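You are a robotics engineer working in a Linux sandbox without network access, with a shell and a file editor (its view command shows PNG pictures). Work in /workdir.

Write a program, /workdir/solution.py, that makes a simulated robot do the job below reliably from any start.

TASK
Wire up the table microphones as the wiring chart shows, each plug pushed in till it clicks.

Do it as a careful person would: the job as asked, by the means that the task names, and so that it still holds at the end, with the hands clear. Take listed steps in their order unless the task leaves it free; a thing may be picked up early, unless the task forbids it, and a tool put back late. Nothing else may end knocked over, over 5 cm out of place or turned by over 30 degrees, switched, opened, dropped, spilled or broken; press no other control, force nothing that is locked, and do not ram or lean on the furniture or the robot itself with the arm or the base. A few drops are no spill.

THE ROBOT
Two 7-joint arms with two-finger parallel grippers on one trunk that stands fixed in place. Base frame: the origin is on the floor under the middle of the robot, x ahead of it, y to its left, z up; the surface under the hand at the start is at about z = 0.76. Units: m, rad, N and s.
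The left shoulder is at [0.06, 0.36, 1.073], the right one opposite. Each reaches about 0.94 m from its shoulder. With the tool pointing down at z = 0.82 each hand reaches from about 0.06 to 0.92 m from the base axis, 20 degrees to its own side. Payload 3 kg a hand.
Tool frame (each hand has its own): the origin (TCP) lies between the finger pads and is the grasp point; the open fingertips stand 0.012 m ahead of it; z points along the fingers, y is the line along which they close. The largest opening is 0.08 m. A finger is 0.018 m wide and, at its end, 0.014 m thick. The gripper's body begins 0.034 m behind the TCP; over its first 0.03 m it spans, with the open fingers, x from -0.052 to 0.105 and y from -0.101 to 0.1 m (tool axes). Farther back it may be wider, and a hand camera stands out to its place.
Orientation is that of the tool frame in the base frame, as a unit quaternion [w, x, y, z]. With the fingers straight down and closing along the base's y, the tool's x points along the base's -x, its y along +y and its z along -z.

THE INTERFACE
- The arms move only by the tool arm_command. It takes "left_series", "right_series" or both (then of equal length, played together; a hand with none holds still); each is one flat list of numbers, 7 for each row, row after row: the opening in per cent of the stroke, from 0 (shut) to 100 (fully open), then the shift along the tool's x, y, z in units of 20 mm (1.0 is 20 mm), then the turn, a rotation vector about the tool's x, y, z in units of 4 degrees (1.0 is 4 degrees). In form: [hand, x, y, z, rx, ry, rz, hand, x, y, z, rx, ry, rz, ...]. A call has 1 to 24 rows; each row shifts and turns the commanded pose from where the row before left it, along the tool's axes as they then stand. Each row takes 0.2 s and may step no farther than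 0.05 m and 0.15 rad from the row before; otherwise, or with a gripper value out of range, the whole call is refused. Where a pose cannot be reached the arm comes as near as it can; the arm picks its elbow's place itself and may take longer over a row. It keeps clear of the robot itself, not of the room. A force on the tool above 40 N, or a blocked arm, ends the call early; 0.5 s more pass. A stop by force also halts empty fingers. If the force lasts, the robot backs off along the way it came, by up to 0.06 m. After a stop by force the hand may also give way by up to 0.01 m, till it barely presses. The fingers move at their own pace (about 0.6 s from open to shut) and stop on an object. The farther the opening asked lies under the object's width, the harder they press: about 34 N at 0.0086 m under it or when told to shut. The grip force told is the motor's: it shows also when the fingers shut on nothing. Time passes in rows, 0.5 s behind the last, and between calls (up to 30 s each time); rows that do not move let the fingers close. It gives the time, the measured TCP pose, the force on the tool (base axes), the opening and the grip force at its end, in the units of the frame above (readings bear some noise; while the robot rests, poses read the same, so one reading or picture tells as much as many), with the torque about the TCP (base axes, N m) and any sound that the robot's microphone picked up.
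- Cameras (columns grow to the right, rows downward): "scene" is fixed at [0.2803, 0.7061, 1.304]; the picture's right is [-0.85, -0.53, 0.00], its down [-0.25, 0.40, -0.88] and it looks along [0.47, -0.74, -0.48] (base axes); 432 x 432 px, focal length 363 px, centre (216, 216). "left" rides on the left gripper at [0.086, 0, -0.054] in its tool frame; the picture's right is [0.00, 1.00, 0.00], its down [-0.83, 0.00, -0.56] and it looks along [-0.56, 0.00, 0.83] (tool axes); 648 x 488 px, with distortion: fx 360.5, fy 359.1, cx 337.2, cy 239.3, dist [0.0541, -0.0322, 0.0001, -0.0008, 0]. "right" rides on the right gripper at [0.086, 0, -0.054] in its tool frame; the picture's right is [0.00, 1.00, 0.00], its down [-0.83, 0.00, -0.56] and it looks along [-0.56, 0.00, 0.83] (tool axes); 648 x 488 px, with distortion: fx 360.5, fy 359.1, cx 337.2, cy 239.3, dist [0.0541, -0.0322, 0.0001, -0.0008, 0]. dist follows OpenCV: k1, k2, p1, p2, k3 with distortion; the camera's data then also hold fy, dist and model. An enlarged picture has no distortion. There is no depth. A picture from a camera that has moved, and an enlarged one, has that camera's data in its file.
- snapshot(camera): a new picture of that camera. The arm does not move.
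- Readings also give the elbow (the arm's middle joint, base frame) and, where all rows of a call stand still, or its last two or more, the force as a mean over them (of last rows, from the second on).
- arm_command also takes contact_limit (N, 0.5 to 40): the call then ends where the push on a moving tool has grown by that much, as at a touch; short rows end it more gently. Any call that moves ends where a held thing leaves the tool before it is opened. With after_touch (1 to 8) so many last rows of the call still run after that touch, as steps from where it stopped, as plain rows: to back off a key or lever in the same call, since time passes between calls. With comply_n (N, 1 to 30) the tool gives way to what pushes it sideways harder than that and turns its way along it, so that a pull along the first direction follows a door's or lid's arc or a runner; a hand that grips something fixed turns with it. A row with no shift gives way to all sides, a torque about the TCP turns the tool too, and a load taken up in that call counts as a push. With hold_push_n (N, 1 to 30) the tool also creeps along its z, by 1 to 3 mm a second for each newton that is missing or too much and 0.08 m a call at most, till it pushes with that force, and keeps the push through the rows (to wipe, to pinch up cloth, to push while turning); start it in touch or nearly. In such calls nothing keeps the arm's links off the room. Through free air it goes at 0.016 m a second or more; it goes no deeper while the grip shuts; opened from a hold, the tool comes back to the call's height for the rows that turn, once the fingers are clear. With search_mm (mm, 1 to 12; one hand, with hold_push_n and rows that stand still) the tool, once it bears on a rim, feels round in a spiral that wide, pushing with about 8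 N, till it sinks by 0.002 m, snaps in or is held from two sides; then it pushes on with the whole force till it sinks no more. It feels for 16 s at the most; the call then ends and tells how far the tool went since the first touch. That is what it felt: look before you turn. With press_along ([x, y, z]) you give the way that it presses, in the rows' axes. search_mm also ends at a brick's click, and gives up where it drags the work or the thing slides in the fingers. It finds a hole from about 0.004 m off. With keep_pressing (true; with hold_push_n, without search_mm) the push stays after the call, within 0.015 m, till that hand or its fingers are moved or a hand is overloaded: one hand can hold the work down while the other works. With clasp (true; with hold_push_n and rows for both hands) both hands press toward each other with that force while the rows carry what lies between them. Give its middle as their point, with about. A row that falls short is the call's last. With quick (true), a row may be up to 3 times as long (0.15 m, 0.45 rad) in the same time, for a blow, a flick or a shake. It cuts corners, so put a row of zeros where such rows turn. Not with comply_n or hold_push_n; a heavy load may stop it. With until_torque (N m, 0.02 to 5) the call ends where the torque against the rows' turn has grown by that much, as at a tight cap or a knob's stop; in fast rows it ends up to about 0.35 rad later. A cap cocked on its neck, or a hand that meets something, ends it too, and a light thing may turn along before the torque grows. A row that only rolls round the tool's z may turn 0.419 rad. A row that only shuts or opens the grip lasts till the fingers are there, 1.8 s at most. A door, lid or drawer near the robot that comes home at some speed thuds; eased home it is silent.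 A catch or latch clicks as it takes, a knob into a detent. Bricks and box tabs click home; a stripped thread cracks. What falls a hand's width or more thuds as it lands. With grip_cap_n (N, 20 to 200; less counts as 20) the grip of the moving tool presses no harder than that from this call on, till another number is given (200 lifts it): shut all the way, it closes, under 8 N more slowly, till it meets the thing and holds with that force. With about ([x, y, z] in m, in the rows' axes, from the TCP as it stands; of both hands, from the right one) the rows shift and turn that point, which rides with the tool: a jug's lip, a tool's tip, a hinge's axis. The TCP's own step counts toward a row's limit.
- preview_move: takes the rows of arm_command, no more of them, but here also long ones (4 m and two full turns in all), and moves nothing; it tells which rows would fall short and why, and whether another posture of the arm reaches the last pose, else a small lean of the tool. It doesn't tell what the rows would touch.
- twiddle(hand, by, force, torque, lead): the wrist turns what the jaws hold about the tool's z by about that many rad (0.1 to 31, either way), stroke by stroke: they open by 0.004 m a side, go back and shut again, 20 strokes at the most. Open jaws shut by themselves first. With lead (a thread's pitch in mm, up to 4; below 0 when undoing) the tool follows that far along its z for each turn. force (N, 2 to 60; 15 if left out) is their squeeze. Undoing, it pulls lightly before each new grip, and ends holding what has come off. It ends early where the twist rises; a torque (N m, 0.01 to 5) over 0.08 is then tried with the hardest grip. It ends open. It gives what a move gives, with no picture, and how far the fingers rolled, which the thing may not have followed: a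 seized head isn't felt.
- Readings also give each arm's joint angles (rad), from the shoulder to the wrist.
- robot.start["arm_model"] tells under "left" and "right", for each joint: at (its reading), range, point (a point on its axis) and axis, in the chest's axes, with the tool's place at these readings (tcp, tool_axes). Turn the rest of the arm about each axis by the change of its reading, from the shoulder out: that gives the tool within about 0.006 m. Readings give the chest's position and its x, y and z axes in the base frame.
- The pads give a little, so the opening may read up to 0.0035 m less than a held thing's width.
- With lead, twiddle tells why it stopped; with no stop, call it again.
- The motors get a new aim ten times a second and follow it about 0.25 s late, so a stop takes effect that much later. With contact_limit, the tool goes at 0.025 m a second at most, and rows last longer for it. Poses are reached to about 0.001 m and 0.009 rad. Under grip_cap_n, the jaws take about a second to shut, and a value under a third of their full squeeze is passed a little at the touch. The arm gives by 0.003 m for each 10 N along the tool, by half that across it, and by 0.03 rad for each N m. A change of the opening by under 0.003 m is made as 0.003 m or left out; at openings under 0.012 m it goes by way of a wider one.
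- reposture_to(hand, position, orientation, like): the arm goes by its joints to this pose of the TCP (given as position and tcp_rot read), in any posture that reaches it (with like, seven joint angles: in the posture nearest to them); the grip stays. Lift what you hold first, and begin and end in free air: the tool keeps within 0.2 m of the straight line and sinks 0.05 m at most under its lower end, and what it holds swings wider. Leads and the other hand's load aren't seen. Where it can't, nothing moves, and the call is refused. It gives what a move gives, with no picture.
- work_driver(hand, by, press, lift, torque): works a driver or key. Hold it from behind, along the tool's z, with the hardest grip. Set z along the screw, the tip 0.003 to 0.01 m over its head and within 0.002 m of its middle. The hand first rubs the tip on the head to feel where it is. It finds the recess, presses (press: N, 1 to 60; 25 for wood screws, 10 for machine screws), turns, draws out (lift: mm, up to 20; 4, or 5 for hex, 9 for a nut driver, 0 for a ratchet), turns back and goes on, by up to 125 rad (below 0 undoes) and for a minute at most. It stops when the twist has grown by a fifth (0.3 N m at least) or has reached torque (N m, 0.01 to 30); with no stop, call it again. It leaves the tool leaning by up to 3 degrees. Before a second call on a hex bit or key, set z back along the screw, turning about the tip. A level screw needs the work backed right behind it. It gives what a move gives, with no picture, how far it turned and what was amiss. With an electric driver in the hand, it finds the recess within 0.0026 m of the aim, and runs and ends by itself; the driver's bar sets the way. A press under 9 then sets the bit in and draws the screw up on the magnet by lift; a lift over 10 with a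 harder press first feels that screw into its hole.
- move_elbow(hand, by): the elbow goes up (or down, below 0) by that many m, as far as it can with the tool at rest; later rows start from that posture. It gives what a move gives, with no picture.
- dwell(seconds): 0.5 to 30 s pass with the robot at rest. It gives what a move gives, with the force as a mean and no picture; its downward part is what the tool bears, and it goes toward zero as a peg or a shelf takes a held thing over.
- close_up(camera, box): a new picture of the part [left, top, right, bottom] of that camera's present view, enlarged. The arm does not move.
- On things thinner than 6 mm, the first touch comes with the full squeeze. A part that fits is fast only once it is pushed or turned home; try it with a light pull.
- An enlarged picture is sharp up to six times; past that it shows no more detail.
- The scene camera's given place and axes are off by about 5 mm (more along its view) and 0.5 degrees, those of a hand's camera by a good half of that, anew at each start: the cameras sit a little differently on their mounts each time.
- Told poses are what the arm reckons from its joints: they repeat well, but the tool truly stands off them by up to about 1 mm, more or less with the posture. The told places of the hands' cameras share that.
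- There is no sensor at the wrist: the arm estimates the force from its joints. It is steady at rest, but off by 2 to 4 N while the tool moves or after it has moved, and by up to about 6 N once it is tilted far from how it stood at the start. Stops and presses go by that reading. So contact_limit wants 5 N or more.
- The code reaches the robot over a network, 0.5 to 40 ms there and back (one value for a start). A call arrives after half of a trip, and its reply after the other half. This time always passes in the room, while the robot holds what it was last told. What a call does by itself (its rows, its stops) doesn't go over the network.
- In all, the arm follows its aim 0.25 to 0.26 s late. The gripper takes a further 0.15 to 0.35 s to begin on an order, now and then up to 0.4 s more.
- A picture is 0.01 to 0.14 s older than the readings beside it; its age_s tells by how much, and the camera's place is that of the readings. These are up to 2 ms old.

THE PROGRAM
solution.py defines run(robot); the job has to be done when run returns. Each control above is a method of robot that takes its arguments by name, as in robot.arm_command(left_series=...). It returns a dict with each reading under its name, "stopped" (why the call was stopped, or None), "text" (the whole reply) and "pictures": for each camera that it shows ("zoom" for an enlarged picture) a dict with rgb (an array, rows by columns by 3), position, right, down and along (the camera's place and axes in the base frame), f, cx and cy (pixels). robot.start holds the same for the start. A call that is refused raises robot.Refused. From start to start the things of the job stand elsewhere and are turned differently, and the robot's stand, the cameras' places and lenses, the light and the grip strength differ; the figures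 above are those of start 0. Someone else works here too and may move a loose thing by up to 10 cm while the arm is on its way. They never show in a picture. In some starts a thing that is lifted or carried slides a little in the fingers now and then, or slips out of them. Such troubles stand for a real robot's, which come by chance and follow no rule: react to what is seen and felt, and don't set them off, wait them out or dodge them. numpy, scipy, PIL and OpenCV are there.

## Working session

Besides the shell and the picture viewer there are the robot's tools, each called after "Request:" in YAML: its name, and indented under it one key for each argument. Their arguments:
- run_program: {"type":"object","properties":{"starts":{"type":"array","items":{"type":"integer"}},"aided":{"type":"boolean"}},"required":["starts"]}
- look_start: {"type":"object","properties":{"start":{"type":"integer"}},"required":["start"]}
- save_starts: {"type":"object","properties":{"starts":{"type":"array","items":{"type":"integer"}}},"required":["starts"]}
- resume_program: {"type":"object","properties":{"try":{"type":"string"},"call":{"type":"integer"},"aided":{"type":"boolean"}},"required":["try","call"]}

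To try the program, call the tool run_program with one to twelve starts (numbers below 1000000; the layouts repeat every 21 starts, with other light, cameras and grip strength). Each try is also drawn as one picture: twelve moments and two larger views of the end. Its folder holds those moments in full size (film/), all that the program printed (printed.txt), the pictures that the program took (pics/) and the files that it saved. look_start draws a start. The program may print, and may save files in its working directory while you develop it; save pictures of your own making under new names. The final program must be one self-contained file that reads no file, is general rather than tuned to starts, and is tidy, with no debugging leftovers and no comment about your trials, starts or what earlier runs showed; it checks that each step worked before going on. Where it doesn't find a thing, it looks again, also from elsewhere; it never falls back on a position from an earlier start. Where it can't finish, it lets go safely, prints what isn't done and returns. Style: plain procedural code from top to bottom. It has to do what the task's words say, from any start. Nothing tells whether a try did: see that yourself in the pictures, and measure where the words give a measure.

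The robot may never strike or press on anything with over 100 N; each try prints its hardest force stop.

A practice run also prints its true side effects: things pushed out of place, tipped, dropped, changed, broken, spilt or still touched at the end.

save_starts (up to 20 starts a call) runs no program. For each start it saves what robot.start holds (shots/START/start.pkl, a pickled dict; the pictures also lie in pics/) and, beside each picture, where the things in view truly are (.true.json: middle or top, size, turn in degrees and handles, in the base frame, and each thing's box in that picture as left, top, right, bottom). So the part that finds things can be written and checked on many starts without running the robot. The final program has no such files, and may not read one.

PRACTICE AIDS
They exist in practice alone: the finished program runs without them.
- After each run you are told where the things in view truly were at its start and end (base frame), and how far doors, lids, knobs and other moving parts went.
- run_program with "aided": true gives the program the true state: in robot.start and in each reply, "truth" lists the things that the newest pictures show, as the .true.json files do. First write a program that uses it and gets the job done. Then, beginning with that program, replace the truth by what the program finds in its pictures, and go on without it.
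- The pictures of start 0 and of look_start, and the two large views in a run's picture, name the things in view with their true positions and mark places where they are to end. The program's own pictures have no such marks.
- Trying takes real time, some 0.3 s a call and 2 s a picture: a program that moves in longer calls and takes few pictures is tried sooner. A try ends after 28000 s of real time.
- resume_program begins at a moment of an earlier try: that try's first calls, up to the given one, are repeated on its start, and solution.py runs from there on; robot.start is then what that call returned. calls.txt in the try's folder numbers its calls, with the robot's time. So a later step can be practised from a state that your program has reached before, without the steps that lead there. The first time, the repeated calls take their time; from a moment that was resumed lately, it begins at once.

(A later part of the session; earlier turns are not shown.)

```bash
cd /workdir && cat src/c_units.py src/d_leads.py
```

```text
# ---------------------------------------------------------------- units and their sockets

LOW_Z, HIGH_Z = 0.784, 0.840
# Each socket: its colour, how far left of its unit's middle it is, and its height.
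STACK_SOCKETS = {'control LINE': ('blue', -0.095, LOW_Z), 'control USB': ('white', -0.010, LOW_Z),
                 'control REC': ('red', 0.085, LOW_Z), 'call box USB': ('white', -0.056, HIGH_Z),
                 'recorder IN': ('red', 0.033, HIGH_Z)}
SEAT_SOCKETS = {'IN': ('blue', 0.032, LOW_Z), 'OUT': ('blue', -0.032, LOW_Z)}
STACK_SIZE, SEAT_SIZE = (0.130, 0.244, 0.114), (0.120, 0.116, 0.0545)
PLATE_HOLE = {'blue': (0.0148, 0.0112), 'white': (0.0134, 0.0058), 'red': (0.0055, 0.0055)}


def colour_level(rgb, colour):
    red, green, blue = np.moveaxis(rgb, -1, 0)
    if colour == 'blue':
        return np.maximum(blue - np.maximum(red, (red + green) / 2), 0)
    if colour == 'red':
        return np.maximum(red - 1.75 * green + 0.25 * blue, 0)
    return np.minimum(np.minimum(red, green), blue)


def plate_pattern(colour, across, up, soft):
    """How strongly a socket's plate shows its colour at these offsets from its middle."""
    def box(width, height):
        return (np.clip((width / 2 - np.abs(across)) / soft + 0.5, 0, 1)
                * np.clip((height / 2 - np.abs(up)) / soft + 0.5, 0, 1))
    face = 0.65 if colour == 'white' else 0.0
    return face + (1 - face) * box(0.022, 0.017) - box(*PLATE_HOLE[colour])


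def plate_map(view, colour, places):
    """How well a plate fits the picture at each of these places."""
    level = blur(colour_level(view['rgb'], colour), 0.8)
    across, up = (a.ravel() for a in np.meshgrid(np.array([-13, -9, -4.5, 0, 4.5, 9, 13]) / 1000,
                                                 np.array([-10.5, -7, -2, 2, 7, 10.5]) / 1000))
    pattern = plate_pattern(colour, across, up, 0.002)
    pattern = (pattern - pattern.mean()) / np.linalg.norm(pattern - pattern.mean())
    middle = project(view, places)
    rise = project(view, places + 0.01 * UP) - middle
    best = np.zeros(places.shape[:-1])
    for heading in (-20, 0, 20):
        side = project(view, places + 0.01 * leftward(heading)) - middle
        values = np.stack([sample(level, middle + 100 * (a * side + u * rise)) for a, u in zip(across, up)], -1)
        values -= values.mean(-1, keepdims=True)
        best = np.maximum(best, values @ pattern / np.sqrt((values ** 2).sum(-1) + 300))
    return best * sample(clear_of_fingers(view), middle)


def find_plates(views, colour):
    """Low sockets of a colour, from left to right."""
    x, y = np.meshgrid(np.arange(0.68, 0.92, 0.002), np.arange(-0.80, 0.50, 0.0015), indexing='ij')
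    places = np.dstack([x, y, np.full_like(x, LOW_Z)])
    fit = np.max([plate_map(view, colour, places) for view in views], axis=0)
    peaks = (fit == ndimage.maximum_filter(fit, size=(41, 41))) & (fit > 0.72)
    return sorted(places[peaks], key=lambda place: -place[1])


def make_unit(place, heading, size, sockets):
    return {'place': at_height(place, TABLE_Z), 'heading': heading, 'size': size, 'sockets': sockets}


def unit_of(socket):
    return next(unit for unit in state['units'].values() if socket in unit['sockets'])


def socket_place(unit, name):
    _, left, z = unit['sockets'][name]
    return at_height(unit['place'] + left * leftward(unit['heading']), z)


def find_units(views):
    """The stack of control unit, call box and recorder, and the four seats; None unless all are seen."""
    blues = find_plates(views, 'blue')
    span = STACK_SOCKETS['control REC'][1] - STACK_SOCKETS['control LINE'][1]
    pairs = [(red, blue) for red in find_plates(views, 'red') for blue in blues
             if red[1] > blue[1] and abs(np.linalg.norm(red - blue) - span) < 0.010]
    if not pairs:
        return None
    rec, line = pairs[0]
    heading = heading_of(rec - line) - 90
    units = {'stack': make_unit(line - STACK_SOCKETS['control LINE'][1] * leftward(heading), heading,
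                                STACK_SIZE, STACK_SOCKETS)}
    rest = [blue for blue in blues if blue[1] < line[1]]
    while len(rest) > 1:
        left = rest.pop(0)
        if abs(np.linalg.norm(left - rest[0]) - 2 * SEAT_SOCKETS['IN'][1]) < 0.011:
            right, name = rest.pop(0), f'seat {len(units)}'
            units[name] = make_unit((left + right) / 2, heading_of(left - right) - 90, SEAT_SIZE,
                                    {f'{name} {port}': socket for port, socket in SEAT_SOCKETS.items()})
    return units if len(units) == 5 else None


def plate_ray(view, unit, name, within=0.007):
    """The direction in which the picture shows a socket's middle, or None."""
    colour, place, left = unit['sockets'][name][0], socket_place(unit, name), leftward(unit['heading'])
    grain, reach = 0.00025, int(within / 0.00025)
    across, up = np.meshgrid(np.arange(-54 - reach, 55 + reach) * grain, np.arange(-42 - reach, 43 + reach) * grain)
    pixels = project(view, place + across[..., None] * left + up[..., None] * UP)
    if sample(clear_of_fingers(view), pixels[reach:-reach, reach:-reach]).min() < 0.5:
        return None
    pattern = plate_pattern(colour, across, up, 0.0008)[reach:-reach, reach:-reach]
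    fit = cv2.matchTemplate(sample(colour_level(view['rgb'], colour), pixels), pattern.astype(np.float32),
                            cv2.TM_CCOEFF_NORMED)
    if fit.max() < 0.7:
        return None
    crest = np.maximum(fit - fit.max() + 0.03, 0)
    row, column = np.array(ndimage.center_of_mass(crest)) - reach
    ray = place + grain * (column * left + row * UP) - view['origin']
    return ray / np.linalg.norm(ray)


def fit_unit(unit, views):
    """Moves a unit to where the pictures show its sockets; returns the sightings."""
    def misses(x, sightings):
        trial = {**unit, 'place': at_height(x, TABLE_Z), 'heading': 1000 * x[2]}
        offsets = [np.cross(socket_place(trial, name) + x[3] * UP - view['origin'], ray) for name, view, ray in sightings]
        return 1000 * np.append(np.ravel(offsets), 0.5 * x[3])

    for _ in range(2):
        sightings = [(name, view, plate_ray(view, unit, name)) for name in unit['sockets'] for view in views]
        sightings = [sighting for sighting in sightings if sighting[2] is not None]
        if len({name for name, _, _ in sightings}) < 2:
            break
        x = least_squares(misses, [*unit['place'][:2], unit['heading'] / 1000, 0], args=(sightings,),
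                          x_scale=1e-3, loss='soft_l1').x
        unit.update(place=at_height(x, TABLE_Z), heading=1000 * x[2], rise=x[3])
    return sightings


def face_heading(view, unit):
    """A unit's heading, from the edge that its light face makes with the table."""
    turn, back, left = np.meshgrid(np.arange(-15, 15.1, 0.25), np.arange(-0.008, 0.0081, 0.0004),
                                   np.linspace(-0.45, 0.45, 40) * unit['size'][1], indexing='ij')
    heading = np.radians(unit['heading'] + turn)
    edge = (unit['place'] + back[..., None] * ahead(unit['heading'])
            + left[..., None] * np.stack([-np.sin(heading), np.cos(heading), 0 * heading], -1))
    level = np.log(blur(colour_level(view['rgb'], 'white'), 1.0) + 20)
    above, below = project(view, edge + 0.001 * UP), project(view, edge - 0.001 * UP)
    step = np.clip(sample(level, above) - sample(level, below), 0, 1) * sample(clear_of_fingers(view), below)
    return unit['heading'] + turn.flat[step.mean(-1).argmax() * turn.shape[-1]]


# ---------------------------------------------------------------- plugs and cords

PLUG_Z, CORD_Z, CORD_LENGTH = 0.7665, 0.7630, 0.284
BODY_LENGTH, BODY_HEIGHT, BOOT_LENGTH = 0.026, 0.013, 0.010
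BODY_WIDTH = {'blue': 0.016, 'white': 0.016, 'red': 0.013}
TIP_LENGTH = {'blue': 0.013, 'white': 0.009, 'red': 0.014}
FULL_LEVEL = {'blue': 60.0, 'white': 110.0, 'red': 60.0}
MAP_CORNER, MAP_END, MAP_GRAIN = np.array([0.52, -0.80]), np.array([0.92, 0.70]), 0.001


def plug_in(socket, short_by=0.0):
    """The plug as it stands in a socket."""
    unit = unit_of(socket)
    return {'colour': unit['sockets'][socket][0], 'heading': unit['heading'], 'socket': socket,
            'place': socket_place(unit, socket) - (BODY_LENGTH / 2 + short_by) * ahead(unit['heading'])}


def boot_end(plug):
    return plug['place'] - (BODY_LENGTH / 2 + BOOT_LENGTH) * ahead(plug['heading'])


def obstacles():
    """The units and the plugs in them as boxes: middle, axes and half sizes."""
    boxes = [(unit['place'] + unit['size'][0] / 2 * ahead(unit['heading']), level_axes(unit['heading']),
              np.array(unit['size']) * [0.5, 0.5, 1]) for unit in state['units'].values()]
    for plug in map(plug_in, state['wired']):
        boxes.append((plug['place'] - BOOT_LENGTH / 2 * ahead(plug['heading']), level_axes(plug['heading']),
                      np.array([0.020, 0.012, 0.009])))
    return boxes


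def box_corners(half):
    return np.array([[x, y, z] for x in (-1, 1) for y in (-1, 1) for z in (-1, 1)]) * half


def mark_colours(view):
    """Adds to a picture from above how much each colour stands out in narrow things on the table."""
    view['free'] = clear_of_fingers(view)
    for middle, axes, half in obstacles():
        corners = middle + box_corners(half) @ axes.T
        corners[:, 2] = np.maximum(corners[:, 2], TABLE_Z + 0.012)
        if abs(middle[1] - view['origin'][1]) < 0.5:
            cv2.fillConvexPoly(view['free'], cv2.convexHull(project(view, corners).astype(np.int32)), 0)
    for colour, full in FULL_LEVEL.items():
        level = blur(colour_level(view['rgb'], colour), 0.7)
        view[colour] = cv2.morphologyEx(level, cv2.MORPH_TOPHAT, np.ones((41, 41), np.uint8)) / full
    return view


def map_table(views):
    """Maps from above of how strongly the nearest picture shows each colour, and of the wide things among them.

    The lamps' reflections are white too, but they move with the camera: white has to show in two pictures.
    """
    x, y = np.meshgrid(*(np.arange(a, b, MAP_GRAIN) for a, b in zip(MAP_CORNER, MAP_END)), indexing='ij')
    places = np.dstack([x, y, np.full_like(x, PLUG_Z - 0.002)])
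    pixels = [project(view, places) for view in views]
    distances = [np.where(sample(view['free'], seen) > 0.99, np.linalg.norm(places - view['origin'], axis=-1), 9)
                 for view, seen in zip(views, pixels)]
    order = np.argsort(distances + [0 * x + 5], axis=0)[:2]
    table = {}
    for colour in FULL_LEVEL:
        levels = np.array([sample(view[colour], seen) for view, seen in zip(views, pixels)] + [0 * x], np.float32)
        first, second = np.take_along_axis(levels, order, 0)
        table[colour] = np.where(order[1] < len(views), np.minimum(first, second), first) if colour == 'white' else first
        table['wide', colour] = cv2.morphologyEx(table[colour], cv2.MORPH_OPEN,
                                                 cv2.getStructuringElement(cv2.MORPH_ELLIPSE, (9, 9)))
    table['cords'] = np.minimum(np.max([table[colour] for colour in FULL_LEVEL], axis=0), 1)
    table['plugs'] = np.minimum(np.max([table['wide', colour] for colour in FULL_LEVEL], axis=0), 1)
    return table


def map_at(layer, places):
    return sample(state['table'][layer], (places[..., 1::-1] - MAP_CORNER[::-1]) / MAP_GRAIN)


def plug_pattern(colour):
    """Points round a plug, along it and across, and how much of its colour each should show."""
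    along, across = (a.ravel() for a in np.meshgrid(np.arange(-0.039, 0.034, 0.002), np.arange(-0.014, 0.0141, 0.002)))
    width = np.select([along > BODY_LENGTH / 2, along > -BODY_LENGTH / 2, along > -BODY_LENGTH / 2 - BOOT_LENGTH],
                      [-1, BODY_WIDTH[colour] + 0.001, 0.008], 0.005)
    shown = np.clip((width / 2 - np.abs(across)) / 0.003 + 0.5, 0, 1)
    if colour == 'white':
        shown[(along > BODY_LENGTH / 2) & (along < BODY_LENGTH / 2 + TIP_LENGTH[colour]) & (np.abs(across) < 0.007)] = 0.5
    return along, across, (shown - shown.mean()) / np.linalg.norm(shown - shown.mean())


def find_plugs(colour):
    """What looks like a plug of this colour on the table, best seen first."""
    along, across, pattern = plug_pattern(colour)

    def best_fit(place, heading, shifts, turns):
        x, y, turn = (a.reshape(-1, 1) for a in np.meshgrid(place[0] + shifts, place[1] + shifts, heading + turns))
        cos, sin = np.cos(np.radians(turn)), np.sin(np.radians(turn))
        values = map_at(colour, np.stack([x + along * cos - across * sin, y + along * sin + across * cos], -1))
        values -= values.mean(1, keepdims=True)
        fit = values @ pattern / np.sqrt((values ** 2).sum(1) + 0.004 * len(pattern))
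        return (x.flat[fit.argmax()], y.flat[fit.argmax()]), turn.flat[fit.argmax()], fit.max()

    wide = blur(state['table']['wide', colour], 4)
    found = []
    for cell in np.argwhere((wide == ndimage.maximum_filter(wide, 13)) & (wide > 0.25)):
        place, heading, fit = best_fit(MAP_CORNER + MAP_GRAIN * cell, 0, np.arange(-0.009, 0.01, 0.003), np.arange(0, 360, 10))
        if fit > 0.55:
            place, heading, fit = best_fit(place, heading, np.arange(-0.003, 0.0031, 0.00075), np.arange(-9, 10, 1.5))
            found.append({'colour': colour, 'place': at_height(place, PLUG_Z), 'heading': wrap(heading), 'fit': fit})
    plugs = []
    for plug in sorted(found, key=lambda plug: -plug['fit']):
        if plug['fit'] > 0.65 and all(np.linalg.norm(plug['place'] - other['place']) > 0.015 for other in plugs):
            plugs.append(plug)
    return plugs[:12]


def follow_cord(plug):
    """The likeliest ways of the cord that leaves a plug: for each length near a cord's, points, last headings and costs."""
    step, turns = 0.005, np.arange(-24, 25, 6)
    ways, headings, costs = boot_end(plug)[None, None, :2], np.array([plug['heading'] + 180.0]), np.zeros(1)
    ends = []
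    for length in np.arange(step, CORD_LENGTH + 0.03, step):
        parent, turn = np.repeat(np.arange(len(costs)), len(turns)), np.tile(turns, len(costs))
        headings = headings[parent] + turn
        points = ways[parent, -1] + step * np.column_stack([np.cos(np.radians(headings)), np.sin(np.radians(headings))])
        # A cord that leaves a socket hangs in the air at first, and shows a little off its place.
        unsure = 'socket' in plug and length < 0.03
        costs = costs[parent] + (turn / 20) ** 2 + np.clip(1 - map_at(plug['colour'], points), 0, 0.1 if unsure else 1)
        order = np.argsort(costs)
        cells = np.round(points[order] / 0.002) @ [1e3, 1e6] + headings[order] % 360 // 12
        keep = order[np.sort(np.unique(cells, return_index=True)[1])[:900]]
        ways, headings, costs = np.concatenate([ways[parent[keep]], points[keep, None]], 1), headings[keep], costs[keep]
        if length > CORD_LENGTH - 0.03:
            ends.append((ways, headings, costs + ((length - CORD_LENGTH) / 0.008) ** 2))
    return ends


def best_way(cord, other=None):
    """The cost and the points of a cord's likeliest way, to another plug if one is given."""
    best = (np.inf, None)
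    for ways, headings, costs in cord:
        if other:
            costs = (costs + np.linalg.norm(ways[:, -1] - boot_end(other)[:2], axis=1) / 0.002
                     + (wrap(headings - other['heading']) / 20) ** 2)
        if costs.min() < best[0]:
            best = (costs.min(), ways[costs.argmin()])
    return best


def pairings(plugs, costs):
    """All ways to pair off these plugs, with their cost; a plug that is left over costs too."""
    if not plugs:
        return [(0.0, [])]
    first, *rest = plugs
    ways = [(cost + 18, pairs) for cost, pairs in pairings(rest, costs)]
    for other in rest:
        if costs[first, other] < 36:
            ways += [(cost + costs[first, other], pairs + [(first, other)])
                     for cost, pairs in pairings([plug for plug in rest if plug != other], costs)]
    return ways


def find_leads(colour, socket=None):
    """The loose leads of a colour, or the one that hangs from a socket.

    Each has its two plugs, its cord's points, and by how much this pairing beats any other.
    """
    plugs = ([plug_in(socket)] if socket else []) + find_plugs(colour)
    cords = [follow_cord(plug) for plug in plugs]
    ways = [[best_way(cord, plug) for plug in plugs] for cord in cords]
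    costs = np.array([[cost for cost, _ in row] for row in ways]).reshape(len(plugs), len(plugs))
    doubt = np.array([40 * max(0.85 - plug.get('fit', 1), 0) for plug in plugs])
    costs = np.minimum(costs, costs.T) + doubt + doubt[:, None]
    (least, pairs), *others = sorted(pairings(list(range(len(plugs))), costs))
    leads = [{'plugs': (plugs[a], plugs[b]), 'cord': min(ways[a][b], ways[b][a], key=lambda way: way[0])[1],
              'margin': next(cost for cost, rival in others if (a, b) not in rival) - least, 'cost': costs[a, b]}
             for a, b in pairs]
    return [lead for lead in leads if lead['plugs'][0].get('socket') == socket]


def fit_plug(view, plug, spans):
    """Moves a plug till its outline fits a close picture.

    Spans: how far it may be off along, across and up (m), in heading and in pitch (degrees).
    """
    corners = box_corners(np.array([BODY_LENGTH, BODY_WIDTH[plug['colour']], BODY_HEIGHT]) / 2)
    axes, chance = level_axes(plug['heading']), np.random.default_rng(0)

    def outlines(changes):
        turns = Rotation.from_euler('ZY', changes[:, 3:] * [1, -1], degrees=True).as_matrix()
        return project(view, plug['place'] + (changes[:, None, :3] + corners @ turns.transpose(0, 2, 1)) @ axes.T)

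    level = blur(colour_level(view['rgb'], plug['colour']), 1.0)
    near = project(view, plug['place'] + chance.uniform(-0.012, 0.012, (400, 3)) * [1, 1, 0])
    level = np.minimum(level / max(0.8 * np.percentile(sample(level, near), 85), 0.5 * FULL_LEVEL[plug['colour']]), 1)
    best, spans = np.zeros(5), np.array(spans, float)
    for shrink, reach in ((1, 5.0), (0.5, 3.5), (0.25, 2.5), (0.15, 2.0), (0.08, 2.0)):
        changes = np.clip(best + shrink * spans * chance.uniform(-1, 1, (2000, 5)), -spans, spans)
        hull = cv2.convexHull(outlines(best[None])[0].astype(np.float32), returnPoints=False).ravel()
        begin = outlines(changes)[:, hull]
        run = np.roll(begin, -1, 1) - begin
        length = np.linalg.norm(run, axis=-1)
        outward = (np.stack([run[..., 1], -run[..., 0]], -1) / length[..., None])[:, :, None]
        edge = begin[:, :, None] + run[:, :, None] * np.linspace(0.06, 0.94, 9)[:, None]
        soft = blur(level, reach / 2.5)
        step = (sample(soft, edge - reach * outward) - sample(soft, edge + reach * outward)).mean(-1)
        fit = (step * length).sum(1) / length.sum(1)
        best = changes[np.argsort(-fit)[:15]].mean(0)
    return {**plug, 'place': plug['place'] + axes @ best[:3], 'heading': plug['heading'] + best[3],
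            'pitch': best[4], 'fit': fit.max()}
```

```bash
cd /workdir && cat src/e_moves.py src/f_plug.py
```

```text
# ---------------------------------------------------------------- moving and looking

TRAVEL_Z, CARRY_Z = 0.90, 0.82
# Points on a hand in its tool frame: fingers, body, the nose on its front and the camera behind.
HAND_OUTLINE = np.array(
    [(x, y, z) for x in (-0.009, 0.009) for y, z in ((-0.045, -0.025), (-0.028, 0.012), (0, 0.012), (0.028, 0.012), (0.045, -0.025))]
    + [(x, y, z) for y in np.linspace(-0.101, 0.101, 15) for x, z in ((-0.017, -0.034), (0.017, -0.034), (-0.03, -0.07), (0.03, -0.07))]
    + [(-0.052, y, -0.046) for y in (-0.01, 0.01)]
    + [(x, y, z) for y in (-0.02, 0, 0.02) for x, z in ((0.08, -0.034), (0.105, -0.064), (0.06, -0.06))])
STATIONS = {'left': (0.37, 0.19, 0.01), 'right': (0.0, -0.25, -0.50)}


def hand_room(point, *angles):
    """The least distance between a hand in this stance and the obstacles; below 0 where they overlap."""
    outline = point + HAND_OUTLINE @ tool_axes(*angles).T
    middles, axes, halves = state['obstacles']
    outside = np.abs((outline - middles[:, None]) @ axes) - halves[:, None]
    return (np.linalg.norm(np.maximum(outside, 0), axis=-1) + np.minimum(outside.max(-1), 0)).min()


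def way_room(stances):
    return min(hand_room(*between(*ends, share)) for ends in zip(stances, stances[1:]) for share in np.linspace(0, 1, 16))


def note_obstacles():
    state['obstacles'] = [np.array(column) for column in zip(*obstacles())]


def travel(hand, point, heading, tilt, roll=0.0):
    """Takes an empty hand to a stance, over the top of whatever is between; the other one stands aside."""
    if state['working'] not in (None, hand):
        park(state['working'])
    state['working'] = hand
    here = stance(hand)
    there = (point, wrist_heading(hand, point, heading), tilt, roll)
    level = max(TRAVEL_Z, min(here[0][2], point[2]))
    stances = [there]
    if here[0][2] < level - 0.005:
        stances.insert(0, (at_height(here[0], level), *here[1:]))
    if point[2] < level - 0.005:
        stances.insert(-1, (at_height(point, level), *there[1:]))
    return go(hand, stances)


def park(hand):
    state['working'] = None
    travel(hand, np.array([0.36, 0.36 * SIDE[hand], 0.98]), 0, 0)
    state['working'] = None


def survey_units():
    """Finds all units; where one is missed, looks again from other places."""
    views = []
    park('left')
    for x, z, aside in ((0.62, 0.925, 0.0), (0.58, 0.95, 0.10), (0.65, 0.91, -0.10)):
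        for hand, stops in (('right', (-0.52, -0.25)), ('left', (0.0, 0.26))):
            seen = []
            for y in stops:
                travel(hand, np.array([x, y + aside, z]), 0, 22)
                seen.append(look(hand))
            calibrate(hand, seen + [state['first view'][hand]])
            views += seen
        state['units'] = find_units(views)
        if state['units']:
            for unit in state['units'].values():
                fit_unit(unit, views)
            note_obstacles()
            for view in views: dbg_keep(view, 'unit')
            return True
    return False


def scan_table(hands, aside=0.0):
    """Maps the table in front of these hands."""
    views = []
    for hand in sorted(hands, key=lambda hand: hand != state['working']):
        state['opening'][hand] = 0.08
        stops = STATIONS[hand]
        for y in stops if stance(hand)[0][1] > np.mean(stops) else stops[::-1]:
            travel(hand, np.array([0.655, y + aside * SIDE[hand], 1.0]), 0, -18)
            view = look(hand)
            dbg_keep(view, 'over')
            views.append(mark_colours(view))
    state['table'] = map_table(views)


def measure_socket(hand, socket):
    """Looks at a socket from close by and moves its unit to what is seen; tells whether it was found."""
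    unit = unit_of(socket)
    for back, aside in ((0.05, 0.0), (0.07, 0.02), (0.06, -0.03)):
        travel(hand, socket_place(unit, socket) + level_axes(unit['heading']) @ [-back, aside, 0.07], unit['heading'], 20)
        view = look(hand)
        dbg_keep(view, 'socket')
        ray = plate_ray(view, unit, socket, 0.022)
        if ray is not None:
            was = dict(unit)
            for _ in range(2):
                mouth = view['origin'] + ray * (unit['sockets'][socket][2] - view['origin'][2]) / ray[2]
                unit['place'] = unit['place'] + mouth - socket_place(unit, socket)
                unit['heading'] = face_heading(view, unit)
                unit['place'] = unit['place'] + mouth - socket_place(unit, socket)
                finer = plate_ray(view, unit, socket, 0.004)
                ray = ray if finer is None else finer
            note_obstacles()
            dbg('  socket', socket, hand, 'moved', 1000 * (mouth - socket_place(was, socket))[:2], 'turned', unit['heading'] - was['heading'])
            return True
    return False


# ---------------------------------------------------------------- handling a plug

# A grip: the hand's tilt and roll, how far behind the body's middle it takes a plug, how far
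# the fingertips stay over the table, and how much it is disliked.
GRIPS = [(20, 0, 0.005, 0.0055, 0.0), (10, 0, 0.004, 0.0055, 0.2), (10, 10, 0.004, 0.006, 1.0),
         (10, -10, 0.004, 0.006, 1.0), (30, 0, 0.011, 0.004, 0.6), (30, 0, 0.015, 0.002, 1.2)]
SEAT_TOP_Z = TABLE_Z + SEAT_SIZE[2]


def grip_stance(plug, grip):
    tilt, roll, back, lift, _ = grip
    rise = lift + 0.012 * np.cos(np.radians(tilt)) + 0.009 * np.sin(np.radians(tilt)) - BODY_HEIGHT / 2
    return plug['place'] + tool_axes(plug['heading'], 0, roll) @ [back, 0, -rise], plug['heading'], tilt, roll


def holding_stance(held, plug):
    """Where the hand stands when the plug that it holds lies like this one."""
    point = plug['place'] - tool_axes(plug['heading'], held['tilt']) @ held['middle']
    return point, wrist_heading(held['hand'], point, plug['heading']), held['tilt'], 0.0


def still_holds(held):
    return state['now'][held['hand'] + '_opening'] > held['width'] - 0.003


def let_go(hand, colour):
    set_fingers(hand, BODY_WIDTH[colour] + 0.012)
    shift(hand, 0.04 * UP)


def pick_up(hand, plug, grip):
    """Takes a plug off the table; gives how it sits in the hand, or None."""
    colour = plug['colour']
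    state['opening'][hand] = BODY_WIDTH[colour] + 0.012
    point, *angles = grip_stance(plug, grip)
    travel(hand, point + 0.05 * UP, *angles)
    view = look(hand)
    dbg_keep(view, 'hover')
    seen = fit_plug(view, plug, (0.011, 0.011, 0, 14, 0))
    dbg('  hover', hand, colour, 'fit', seen['fit'], 1000 * (seen['place'] - plug['place'])[:2], seen['heading'] - plug['heading'])
    point, heading, *angles = grip_stance(seen, grip)
    angles = wrist_heading(hand, point, heading), *angles
    if seen['fit'] < 0.3 or hand_room(point, *angles) < 0:
        return None
    go(hand, [(point + 0.02 * UP, *angles)], 0.02)
    touched = go(hand, [(point, *angles)], 0.005, contact_limit=9)['stopped']
    if not touched and settle(hand, point, *angles):
        set_fingers(hand, 0.0)
        point, axes = tool_pose(hand)
        middle = axes.T @ (seen['place'] + (0.0013 if grip[1] else 0) * UP - point)
        held = {'hand': hand, 'colour': colour, 'middle': middle * [1, 0, 1], 'tilt': stance(hand)[2],
                'width': state['now'][hand + '_opening']}
        dbg('  gripped', held['width'], 1000 * middle, stance(hand), force_on(hand))
        if -0.0035 < held['width'] - BODY_WIDTH[colour] < 0.001:
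            shift(hand, (CARRY_Z - point[2]) * UP)
            DBG['held'] = held; dbg_look(hand, 'lifted')
            if still_holds(held):
                return held
    let_go(hand, colour)
    return None


def carry(held, plug):
    """Takes the held plug to this place, round or over whatever is between; tells whether it arrived."""
    hand = held['hand']
    here, there = stance(hand), holding_stance(held, plug)
    ways = []
    for level, back in ((CARRY_Z, 0), (CARRY_Z, 0.02), (CARRY_Z, 0.05), (0.87, 0), (TRAVEL_Z, 0)):
        lifted = (at_height(here[0], max(level, here[0][2])), *here[1:])
        over = (at_height(there[0], max(level, there[0][2])), *there[1:])
        turned = [((lifted[0] + over[0]) / 2 - [back, 0, 0], *there[1:])] if back else []
        ways.append([here, lifted, *turned, over, there])
    need = min(0.008, hand_room(*here) - 0.001, hand_room(*there) - 0.001)
    way = next((way for way in ways if way_room(way) >= need), ways[-1])
    dbg('  carry way', [w is way for w in ways].index(True), way_room(way))
    return not go(hand, way[1:], 0.025)['stopped'] and still_holds(held)


def lay_down(held, plug):
    if carry(held, {**plug, 'place': plug['place'] + 0.02 * UP}):
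        shift(held['hand'], -0.019 * UP, 0.005, contact_limit=7)
    let_go(held['hand'], held['colour'])


def enter(held, socket):
    """Starts the held plug into a socket; gives how far it is short of home then, or None."""
    hand, home = held['hand'], plug_in(socket)
    inward, length = ahead(home['heading']), TIP_LENGTH[held['colour']]

    def short_by():
        point, axes = tool_pose(hand)
        return (home['place'] - point - axes @ held['middle']) @ inward

    def report(tag, reply):
        point, axes = tool_pose(hand); M = level_axes(home['heading'])
        dbg('  ', tag, np.round(1000 * ((point + axes @ held['middle'] - home['place']) @ M + [length, 0, 0]), 1), np.round(force_on(hand) @ M, 1), 'SNAP' if clicked(reply) else '')

    if not carry(held, plug_in(socket, length + 0.025)):
        return None
    dbg_look(hand, 'before')
    if not settle(hand, *holding_stance(held, plug_in(socket, length + 0.005))):
        return None
    reply = shift(hand, (0.005 + length) * inward, 0.0015, contact_limit=7)
    report('touch', reply)
    if not clicked(reply) and short_by() > length - 0.004:
        reply = play(hand, [[0] * 7] * 4, hold_push_n=9, search_mm=4, press_along=list(tool_pose(hand)[1].T @ inward))
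        report('search', reply); dbg('     ', [l for l in reply['text'].split('\n') if 'search' in l or 'touch' in l])
    if clicked(reply):
        return 0.0
    return max(short_by(), 0.001) if short_by() < length - 0.002 and still_holds(held) else None


def ease_off(hand, inward):
    """Takes the push off a hand, whose arm has given under it."""
    shift(hand, 0.0002 * min(force_on(hand) @ inward, 0) * inward)


def push_home(held, socket):
    """Pushes a started plug into the stack, which is heavy enough to stand the push."""
    hand, inward = held['hand'], ahead(unit_of(socket)['heading'])
    for _ in range(12):
        reply = shift(hand, 0.0025 * inward, 0.00125)
        dbg('     push', 1000 * (stance(hand)[0] - holding_stance(held, plug_in(socket))[0]) @ inward, force_on(hand) @ inward, clicked(reply))
        if clicked(reply) or reply['stopped'] or force_on(hand) @ inward < -30:
            break
    return clicked(reply)


def squeeze_stance(plug, side, rear, front, rise):
    """A hand set across a seat's face, and its opening.

    One fingertip is beside the plug's boot, the other is higher by rise, on the seat's top;
    rear and front tell how far they are ahead of the plug's middle.
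    """
    axes = level_axes(plug['heading'])
    low, high = (plug['place'] + axes @ tip for tip in ([rear, side * 0.0138, 0.001], [front, side * 0.0138, 0.001 + rise]))
    angles = plug['heading'] + 90, 0, -np.degrees(np.arctan2(rise, front - rear))
    return ((low + high) / 2 - 0.012 * tool_axes(*angles)[:, 2], *angles), np.linalg.norm(high - low)


def squeeze_home(socket, short_by, press):
    """Squeezes a started plug into a seat, which would slide away from a plain push.

    One finger holds the seat by its top while the other draws the plug in.
    Tells whether it clicked; None if no plug is seen in the socket.
    """
    plug, side = plug_in(socket, short_by), -np.sign(unit_of(socket)['sockets'][socket][1])
    rear, front, rise = -0.0185, 0.056, SEAT_TOP_Z - LOW_Z - 0.001
    there, opening = squeeze_stance(plug, side, rear, front, rise)
    hand = min(SIDE, key=lambda hand: (not reaches(hand, *there), hand != state['working']))
    state['opening'][hand] = min(opening, 0.08)
    travel(hand, there[0] + 0.045 * UP, *there[1:])
    view = look(hand)
    dbg_keep(view, 'side')
    seen = fit_plug(view, plug, (0.008, 0.003, 0, 0, 0))
    dbg('  side', hand, 'fit', seen['fit'], 1000 * (seen['place'] - plug['place']) @ level_axes(plug['heading']), 'room', hand_room(there[0] + 0.002 * UP, *there[1:]))
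    if seen['fit'] < 0.25:
        return None
    plug = {**plug, 'place': plug['place'] + ((seen['place'] - plug['place']) @ ahead(plug['heading'])) * ahead(plug['heading'])}
    there, opening = squeeze_stance(plug, side, rear, front, rise)
    settle(hand, there[0] + 0.004 * UP, *there[1:])
    unloaded = force_on(hand)[2]
    shift(hand, -0.008 * UP, 0.003)
    for _ in range(5):
        missing = press - (force_on(hand)[2] - unloaded)
        if missing < 1.5:
            break
        shift(hand, -min(missing / 1800, 0.004) * UP, 0.003)

    def report(tag, reply):
        p, A = tool_pose(hand); o = state['now'][hand + '_opening'] / 2; M = level_axes(plug['heading'])
        dbg('    ', tag, *[np.round(1000 * (p + A @ V(0, s * o, 0.012) - plug['place']) @ M, 1) for s in (1, -1)], np.round(force_on(hand) @ M, 1), state['now'][hand + '_grasp_force'], 'SNAP' if clicked(reply) else '')

    for step in range(1, 12):
        later, opening = squeeze_stance(plug, side, rear + 0.0022 * step, front - 0.0016 * step, rise)
        reply = play(hand, [row_between(opening, there, later), [opening / 0.0008] + [0] * 6])
        report(step, reply)
        there = later
        if clicked(reply) or reply['stopped']:
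            break
    state['opening'][hand] = opening + 0.008
    shift(hand, 0.004 * UP, 0.002)
    shift(hand, 0.045 * UP)
    dbg_look(hand, 'after')
    return clicked(reply)


def rake_stances(lead):
    """Where shut fingers come down behind a lead's cord, and where they end when they have drawn it out."""
    anchor = boot_end(lead['plugs'][0])[:2] if 'socket' in lead['plugs'][0] else None
    cord = lead['cord'] if anchor is None or np.linalg.norm(lead['cord'][0] - anchor) < 0.03 else lead['cord'][::-1]
    for spot in cord[-5:20:-2] if anchor is not None else sorted(cord[5:-5], key=lambda spot: -spot[0]):
        begin = at_height(spot + [0.014, 0], TABLE_Z + 0.0155)
        end = begin - [min(0.10, begin[0] - 0.60), 0, 0]
        if anchor is not None:
            end[:2] = anchor + (end[:2] - anchor) * min(1, np.linalg.norm(begin[:2] - anchor) / np.linalg.norm(end[:2] - anchor))
        for hand in SIDE:
            if hand_room(begin, 0, 20) > 0.003 and reaches(hand, begin, 0, 20) and map_at('plugs', begin[None]) < 0.3:
                return hand, begin, end
    return None


def rake(hand, begin, end):
    state['opening'][hand] = 0.0
    travel(hand, begin + 0.02 * UP, 0, 20)
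    if not shift(hand, -0.02 * UP, 0.005, contact_limit=8)['stopped']:
        shift(hand, end - begin, 0.005, contact_limit=8)
    shift(hand, 0.04 * UP)
```

```bash
cd /workdir && cat src/g_plan.py dev/dbg.py dev/lg.py
```

```text
# ---------------------------------------------------------------- choosing the next step

def crowding(plug, grip):
    """How much lies where the fingers and the camera come down for this grip."""
    tilt, _, back, lift, _ = grip
    axes = level_axes(plug['heading'])

    def most(layer, along, across):
        patch = np.stack(np.meshgrid(along, np.append(across, -across), 0.0), -1)
        return map_at(layer, plug['place'] + patch @ axes.T).max()

    fingers = np.linspace(-0.006, 0.012, 6) - back, np.linspace(0.015, 0.028, 6)
    camera = np.linspace(-0.125, -0.075, 9) - back, np.linspace(0.003, 0.024, 4)
    return (4 * most('plugs', *fingers) + (0.7 if lift > 0.005 else 2) * most('cords', *fingers)
            + (2 * most('plugs', *camera) if tilt > 25 else 0))


def under_loop(plug):
    """Whether a plug lies where the cord between two wired sockets hangs."""
    for pair in CHART:
        if all(socket in state['wired'] for socket in pair):
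            one, two = (plug_in(socket)['place'] for socket in pair)
            if min(one[1], two[1]) - 0.025 < plug['place'][1] < max(one[1], two[1]) + 0.025 and plug['place'][0] > (one[0] + two[0]) / 2 - 0.155:
                return True
    return False


def socket_costs(socket):
    """The hands and grips that can put a plug into a socket, each with a cost for being cramped there."""
    plug = plug_in(socket, 0.0 if socket in STACK_SOCKETS else 0.006)
    costs = {}
    for grip in GRIPS:
        there = grip_stance(plug, grip)[:3]
        for hand in SIDE:
            if hand_room(*there) > -0.004 and reaches(hand, *there):
                costs[hand, grip] = max(0.006 - hand_room(*there), 0) / (0.008 if socket in STACK_SOCKETS else 0.003)
    return costs


def cheapest_grip(plug, allowed):
    """Cost, hand and grip of the best way to take a plug, out of the allowed hands and grips."""
    options = [(np.inf, None, None)]
    for grip in GRIPS:
        there = grip_stance(plug, grip)
        hands = [hand for hand in SIDE if (hand, grip) in allowed and reaches(hand, *there)]
        room = hand_room(*there) if hands else 0
        if room > 0.002:
            failures = sum(np.linalg.norm(place - plug['place']) < 0.012 and (1 + (failed == grip)) for place, failed in state['failed'])
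            cost = grip[4] + crowding(plug, grip) + max(0.006 - room, 0) / 0.004 + 1.5 * failures + 2 * under_loop(plug)
            options += [(cost + allowed[hand, grip] + 0.3 * (hand != state['working']), hand, grip) for hand in hands]
    return min(options, key=lambda option: option[0])


def trailed(plug, ends):
    """Where a lead's loose plug comes to lie when the other end of its cord is taken along these places."""
    place, heading = plug['place'], plug['heading']
    for begin, end in zip(ends, ends[1:]):
        for share in np.linspace(0.2, 1, 5):
            away = at_height(place - begin - share * (end - begin), 0)
            pulled = np.linalg.norm(away) - (CORD_LENGTH + 0.015)
            if pulled > 0:
                place = place - pulled * away / np.linalg.norm(away)
                heading += wrap(heading_of(away) - heading) * min(pulled / 0.05, 1)
    return {**plug, 'place': place, 'heading': heading}


def plug_steps(plugs, pair, allowed):
    """The ways to put one of a lead's plugs into one of the pair's open sockets: cost, plug, socket, hand and grip."""
    steps = []
    for plug, other in (plugs, plugs[::-1]):
        for socket, partner in (pair, pair[::-1]):
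            if 'socket' in plug or socket in state['wired'] or (plug_in(socket)['place'][2] > LOW_Z and partner not in state['wired']):
                continue
            cost, hand, grip = cheapest_grip(plug, allowed[socket])
            if 'socket' not in other and cost < np.inf:
                home = plug_in(socket)
                bend = home['place'] - 0.06 * ahead(home['heading'])
                span = np.linalg.norm((other['place'] - bend)[:2])
                bend += 0.04 * (bend - other['place']) / span
                rest = trailed(other, [boot_end(plug), bend])
                crossed = (rest['place'][1] - home['place'][1]) * (plug_in(partner)['place'][1] - home['place'][1]) < 0
                doubled = (other['place'] - plug['place']) @ (other['place'] - home['place']) < 0
                cost += (25 * max(0.24 - span, 0) + 4 * max(span - 0.28, 0) + 2 * crossed + 8 * doubled
                         + min(cheapest_grip(rest, allowed[partner])[0], 2.5 + cheapest_grip(rest, allowed[None])[0], 8))
            steps.append((cost, plug, socket, hand, grip))
    return steps


def best_place(plug, other, hand, grip, pair, allowed):
    """Where to lay a plug so that its lead is easiest to plug in from there: cost and the plug as it would lie."""
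    options = [(np.inf, plug)]
    for x in np.arange(0.585, 0.73, 0.028):
        for y in plug['place'][1] + np.arange(-0.24, 0.25, 0.04):
            place = np.array([x, y, PLUG_Z])
            if 'socket' in other:
                rest, away = other, place - (other['place'] - 0.07 * ahead(other['heading']))
                fits = 0.13 < np.linalg.norm(away[:2]) < 0.235
            else:
                rest = trailed(other, [boot_end(plug), place])
                away = place - rest['place']
                fits = np.linalg.norm(away) > 0.26
            moved = {**plug, 'place': place, 'heading': heading_of(away)}
            there = grip_stance(moved, grip)[:3]
            if fits and -0.66 < y < 0.56 and np.linalg.norm(place - plug['place']) > 0.03 and reaches(hand, *there) and hand_room(*there) > 0.006:
                under = map_at('cords', place + np.linspace(-0.025, 0.025, 11)[:, None] * ahead(moved['heading'])).max()
                after = min(step[0] for step in plug_steps((moved, rest), pair, allowed))
                options.append((after + 2 * under + 3 * np.linalg.norm(place - plug['place']), moved))
    return min(options, key=lambda option: option[0])


# ---------------------------------------------------------------- the job

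CHART = [('control LINE', 'seat 1 IN'), ('seat 1 OUT', 'seat 2 IN'), ('seat 2 OUT', 'seat 3 IN'),
         ('seat 3 OUT', 'seat 4 IN'), ('control USB', 'call box USB'), ('control REC', 'recorder IN')]


def plug_up(plug, other, socket, hand, grip, pair, allowed):
    """Takes a plug from the table to a socket; one that won't go in is laid down again."""
    if not measure_socket(hand, socket):
        return
    held = pick_up(hand, plug, grip)
    if not held:
        state['failed'].append((plug['place'], grip))
        return
    inward = ahead(unit_of(socket)['heading'])
    short_by = enter(held, socket)
    home = short_by == 0 or (short_by is not None and socket in STACK_SOCKETS and push_home(held, socket))
    if home or (short_by is not None and socket not in STACK_SOCKETS):
        ease_off(hand, inward)
        let_go(hand, held['colour'])
        for press in (11, 15, 19):
            if home is False:
                home = squeeze_home(socket, short_by, press)
        if home:
            state['wired'].append(socket)
            note_obstacles()
    elif still_holds(held):
        shift(hand, -0.035 * inward, 0.005)
        lay_down(held, best_place(plug, other, hand, grip, pair, allowed)[1])
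    else:
        let_go(hand, held['colour'])


def next_step(leads, pair):
    """Plugs in the easiest plug; where none is easy, moves one to a better place first."""
    allowed = {socket: socket_costs(socket) for socket in pair}
    allowed[None] = {(hand, grip): 0.0 for hand in SIDE for grip in GRIPS[:4]}
    steps = [(np.inf, None)]
    for lead in leads:
        # Leads that lie near the units go first, before wired cords come to hang over them.
        lead['rank'] = 12 * (0.75 - lead['cord'][:, 0].mean()) if len(leads) > 1 else 0.0
        unsure = 6 * ('socket' in lead['plugs'][0] and lead['margin'] < 3)
        for cost, plug, socket, hand, grip in plug_steps(lead['plugs'], pair, allowed):
            other = next(other for other in lead['plugs'] if other is not plug)
            steps.append((cost + lead['rank'] + unsure, plug_up, plug, other, socket, hand, grip, pair, allowed))
    if min(step[0] for step in steps) > 4:
        for lead in leads:
            for plug, other in (lead['plugs'], lead['plugs'][::-1]):
                cost, hand, grip = (np.inf, None, None) if 'socket' in plug else cheapest_grip(plug, allowed[None])
                if cost + lead['rank'] + 3 < min(step[0] for step in steps):
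                    after, moved = best_place(plug, other, hand, grip, pair, allowed)
                    steps.append((cost + lead['rank'] + 3 + state['moves'] + after, move_plug, plug, hand, grip, moved))
            stroke = rake_stances(lead)
            if stroke:
                steps.append((13 + lead['rank'] + 2 * state['moves'], rake, *stroke))
    cost, step, *details = min(steps, key=lambda step: step[0])
    dbg(' step', step and step.__name__, 'cost', cost, [(d['place'][:2], d['heading']) if isinstance(d, dict) else d for d in details[:5]], 'of', sorted(round(float(s[0]), 1) for s in steps)[:6])
    if step:
        state['moves'] += step is not plug_up
        step(*details)


def move_plug(plug, hand, grip, moved):
    held = pick_up(hand, plug, grip)
    if held:
        lay_down(held, moved)
    else:
        state['failed'].append((plug['place'], grip))


def wire(pair):
    """Joins two sockets with a lead, looking at the table anew before every step."""
    colour = plug_in(pair[0])['colour']
    state['moves'], misses = 0, 0
    for _ in range(10):
        done = [socket for socket in pair if socket in state['wired']]
        if len(done) == 2 or misses > 2:
            break
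        scan_table(SIDE if misses else ['left' if pair[0] in STACK_SOCKETS else 'right'], 0.07 * (misses > 1))
        leads = find_leads(colour, *done)
        dbg('SCAN', pair, done, [(round(float(l['cost'])), round(float(l['margin']))) for l in leads])
        misses = 0 if leads else misses + 1
        if leads:
            next_step(leads, pair)


def run(robot):
    start(robot)
    if survey_units():
        for pair in CHART:
            wire(pair)
    dbg_end()
    for hand in SIDE:
        park(hand)
    missing = [socket for pair in CHART for socket in pair if socket not in state['wired']]
    print('Not plugged in: ' + ', '.join(missing) if missing else 'All leads are plugged in.')

import pickle
DBG = {'n': 0}
np.set_printoptions(precision=4, suppress=True, linewidth=200)
def dbg(*a):
    def f(x):
        if isinstance(x, (float, np.floating)): return round(float(x), 3 if abs(x) < 1 else 1) if abs(x) > 0.03 else round(float(x), 4)
        if isinstance(x, np.ndarray): return [f(y) for y in x]
        if isinstance(x, (tuple, list)): return [f(y) for y in x]
        return x
    with open('log.txt', 'a') as o: print(f"[{state['now']['t']:.0f}|{DBG['n']}|c{DBG.get('calls', 0)}]", *[f(x) for x in a], file=o)
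def dbg_keep(view, tag):
    DBG['n'] += 1
    v = dict(view); v['rgb'] = view['rgb'].astype(np.uint8); v['truth'] = state['now'].get('truth'); v['t'] = state['now']['t']
    v['units'] = state.get('units'); v['wired'] = list(state.get('wired', [])); v['held'] = DBG.get('held')
    v['state'] = {k: state[k] for k in ('heading', 'opening', 'mount', 'working', 'failed', 'moves') if k in state}; v['calls'] = DBG.get('calls', 0)
    pickle.dump(v, open(f"v{DBG['n']:03d}_{tag}.pkl", 'wb'))
def dbg_look(hand, tag):
    v = look(hand); dbg_keep(v, tag); return v
def dbg_end():
    dbg('END', len(state['wired']))
    if state.get('units'): scan_table(SIDE)
def V(*a): return np.array(a, float)
_call = call
def call(name, **arguments):
    DBG['calls'] = DBG.get('calls', 0) + 1
    return _call(name, **arguments)
import sys,re,glob
for d in sorted(glob.glob(f'/workdir/runs/{sys.argv[1]}')):
    print('==',d.split('/')[-1]); t0=float(sys.argv[2]) if len(sys.argv)>2 else 0; t1=float(sys.argv[3]) if len(sys.argv)>3 else 1e9
    sq=[]; push=[]; line=''
    def flush():
        global sq,push,line
        if sq: line+=' sq '+' '.join(sq); sq=[]
        if push: line+=' push '+' '.join(push); push=[]
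    for l in open(d+'/log.txt'):
        m=re.match(r'\[(\d+)\|(\d+)\|c(\d+)\] +(.*)',l.rstrip())
        if not m: continue
        t,n,c,b=m.groups()
        if not t0<=float(t)<=t1: continue
        N=[float(x) for x in re.findall(r'-?\d+\.?\d*(?:e-?\d+)?',b)]
        if re.match(r'\d+ \[',b):
            if int(N[0])%3==0 or 'SNAP' in b: sq.append(f"{N[1]:.0f}/{N[2]:.1f}"+('*' if 'SNAP' in b else ''))
            continue
        if b.startswith('push'): push.append(f"{N[0]:.0f}:{-N[1]:.0f}"+('*' if 'True' in b else '')); continue
        flush()
        if b.startswith('SCAN'): print(line); line=f"[{t}|{n}|c{c}]"+(' NONE' if b.endswith('[]') else '')
        elif b.startswith('step'): line+=' '+re.sub(r"[\[\]',]",'',re.sub(r' of .*','',b[5:])).replace('0.','.')[:105]
        elif b.startswith('socket'): line+=f" |sock {N[-3]:.0f},{N[-2]:.0f},{N[-1]:.0f}" if max(map(abs,N[-3:]))>1.5 else ''
        elif b.startswith('hover'): line+=f" |hov {N[0]:.2f}"
        elif b.startswith('gripped'): line+=f" w{1000*N[0]:.1f}"
        elif b.startswith('carry'): line+=f" way{N[0]:.0f}" if N[0] else ''
        elif b.startswith('stopped'): line+='' if 'as much as was asked' in b else ' STOP('+b.split('hand):')[-1][:45]+')'
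        elif b.startswith('touch') or b.startswith('search'): line+=f" {b[:5]} {N[0]:.1f},{N[1]:.1f},{N[2]:.1f}"+('*' if 'SNAP' in b else '')
        elif b.startswith('side'): line+=f" |side{n} {N[0]:.2f} {N[1]:.1f},{N[2]:.1f}"
        elif b.startswith('['): pass
        else: line+=' |'+b[:110]
    flush(); print(line)
```

```bash
cd /workdir && ls runs | tail -8 && python3 dev/lg.py '026_start32' | cut -c1-420 | head -40; sed -n 120,135p runs/026_start28/calls.txt | cut -c1-400
```

```text
025_start15
025_start16
025_start17
025_start18
025_start19
026_start24
026_start28
026_start32
== 026_start32

[22|7|c16] move_plug cost 8.8 .704 -.022 -87.0 left 20 0 .005 .0055 .0 .613 -.022 -103.6 |hov 0.46 w15.0
[45|12|c34] plug_up cost 2.3 .686 .293 77.0 .614 -.0265 -103.0 control LINE left 30 0 .011 .004 .6 |hov 0.54 w15.0 touch 5.0,0.5,0.3 push -8:3 -6:6 -5:12 -3:10 -1:12*
[79|19|c64] plug_up cost 3.9 .602 -.034 -104.5 .789 .207 16.9 seat 1 IN left 20 0 .005 .0055 .0 |hov 0.22
[96|24|c74] plug_up cost 5.3 .603 -.033 -103.0 .789 .207 16.9 seat 1 IN left 10 0 .004 .0055 .2 |hov 0.17
[112|29|c84] plug_up cost 6.7 .603 -.033 -101.5 .789 .207 16.9 seat 1 IN left 30 0 .015 .002 1.2 |hov 0.20
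[128|34|c94] plug_up cost 9.7 .601 -.033 -107.5 .789 .207 16.9 seat 1 IN left 10 10 .004 .006 1.0 |hov 0.19
[144|39|c104] plug_up cost 12.0 .601 -.034 -106.0 .789 .207 16.9 seat 1 IN left 20 0 .005 .0055 .0 |hov 0.22
[160|44|c114] plug_up cost 12.4 .602 -.033 -103.0 .789 .207 16.9 seat 1 IN left 30 0 .011 .004 .6 |hov 0.19
[176|49|c124] plug_up cost 14.6 .602 -.033 -104.5 .789 .207 16.9 seat 1 IN left 30 0 .015 .002 1.2 |hov 0.18
[192|54|c134] rake cost 15.0 left .626 .0086 .775 .611 .0209 .775
[208|57|c145] plug_up cost 4.6 .659 -.0138 87.0 .64 -.343 -91.5 seat 2 IN right 20 0 .005 .0055 .0 |hov 0.49 w15.0 touch 7.4,0.3,-0.0 |side62 0.47 -0.5,-1.8 sq -12/-14.0 -6/-14.1* STOP( the force on the tool passed its limit at 40)
[256|66|c184] plug_up cost 1.2 .637 -.27 -9.0 .786 -.0279 -3.4 seat 1 OUT right 20 0 .005 .0055 .0 |hov 0.58 w15.0 touch 7.8,0.4,0.3 |side71 0.50 -0.5,0.1 sq -11/14.1 -6/13.3* STOP( the force on the tool passed its limit at 40)
[313|75|c226] plug_up cost 2.8 .735 -.138 88.5 .715 -.466 -93.0 seat 2 OUT right 10 -10 .004 .006 1.0 |hov 0.65 w15.0 touch 6.7,0.3,0.6 |side80 0.54 1.3,0.1 sq -12/14.5 -7/15.9 -6/15.8*
[364|84|c270] plug_up cost .365 .696 -.342 -74.5 .783 -.091 -3.2 seat 3 IN right 20 0 .005 .0055 .0 |hov 0.57 w15.0 touch 7.3,0.2,-0.0 |side89 0.50 0.3,-0.6 sq -11/-14.2 -7/-14.4 -6/-14.5*
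[414|93|c314] move_plug cost 4.4 .599 -.37 -88.5 right 20 0 .005 .0055 .0 .585 -.41 -93.6 |hov 0.54 w15.0
[439|98|c334] plug_up cost 2.7 .605 -.087 88.5 .585 -.411 -93.0 seat 3 OUT right 20 0 .005 .0055 .0 |sock 3,0,-0 |hov 0.55 w15.0 touch 6.7,-0.0,0.2 |side103 0.56 0.6,-0.4 sq -12/14.0 -9/14.4 STOP( the force on the tool passed its limit at 40) |side105 0.55 5.7,0.4 sq -12/14.2 -8/14.1*
[509|109|c395] plug_up cost .494 .578 -.456 -98.5 .781 -.254 -.512 seat 4 IN right 20 0 .005 .0055 .0 |hov 0.53 w15.0 touch 3.0,-0.0,-0.2 STOP( it sank and bears again, or is held from two) searc 19.7,9.3,0.5 |side114 0.09 -8.0,2.0
[554|117|c422] rake cost 15.0 right .778 -.315 .775 .707 -.293 .775
[567|120|c431] rake cost 17.0 right .777 -.315 .775 .707 -.293 .775
[579|123|c440] rake cost 19.0 right .777 -.316 .775 .706 -.294 .775
[593|126|c449] rake cost 21.0 right .776 -.318 .775 .706 -.295 .775
[609|129|c459] rake cost 23.0 right .778 -.317 .775 .706 -.295 .775
[622|132|c468] rake cost 25.0 right .776 -.32 .775 .705 -.297 .775
[635|135|c477] rake cost 27.0 right .777 -.318 .775 .705 -.296 .775
[652|138|c488] plug_up cost 7.2 .639 .401 88.5 .642 .072 -91.5 control USB left 30 0 .011 .004 .6 |hov 0.54 w15.0 touch 2.6,-0.0,-0.1 searc 5.2,-1.0,1.5 push -4:10 -4:18 -4:24 -1:28 -1:30 2:31 way3
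[712|145|c521] plug_up cost 6.2 .657 .192 -93.0 .642 .523 9.0 control USB left 30 0 .011 .004 .6 |sock -5,-0,-2 |hov 0.42 w15.0 touch -3.1,-0.1,-0.0 searc -1.1,2.5,1.5
[770|152|c551] move_plug cost 8.7 .647 .268 93.0 left 20 0 .005 .0055 .0 .613 .308 99.6 |hov 0.53 w15.0
[795|157|c570] plug_up cost 5.2 .612 .307 98.5 .671 -.0138 -71.5 control USB left 30 0 .011 .004 .6 |hov 0.54 w15.0 touch 1.6,-0.5,-0.4 STOP( it sank and bears again, or is held from two) searc 3.4,1.1,1.4 push -5:6 -4:11 -3:15 -1:16*
[838|164|c602] plug_up cost 2.3 .663 .026 -74.5 .759 .29 16.4 call box USB left 20 0 .005 .0055 .0 |hov 0.52 w15.0 touch 4.5,-0.2,-0.5 push -4:5 -3:9 -1:10 2:10*
[872|171|c633] NONE
[885|177|c646] NONE
[898|183|c659] plug_up cost 4.7 .59 .422 54.5 .607 .16 -28.5 control REC left 30 0 .011 .004 .6 |hov 0.48 w11.8 touch 7.2,-0.3,0.2 push -7:3 -6:7 -4:8*
[928|190|c687] plug_up cost .527 .608 .159 -55.5 .733 .381 16.4 recorder IN left 20 0 .005 .0055 .0 |hov 0.38 w12.0 touch 7.3,0.4,0.1 push -6:3 -4:6 -2:9 -2:13 -0:18 1:24 3:23* |END 10
120 149.3 s arm_command
121 150.0 s arm_command
122 150.9 s arm_command
123 152.4 s arm_command
124 153.3 s arm_command
125 154.2 s arm_command
126 155.7 s arm_command
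127 157.1 s arm_command
128 158.5 s arm_command
129 159.3 s arm_command
130 160.4 s arm_command
131 160.4 s snapshot
132 164.0 s arm_command
133 164.0 s snapshot
134 165.7 s arm_command
135 165.8 s snapshot
```

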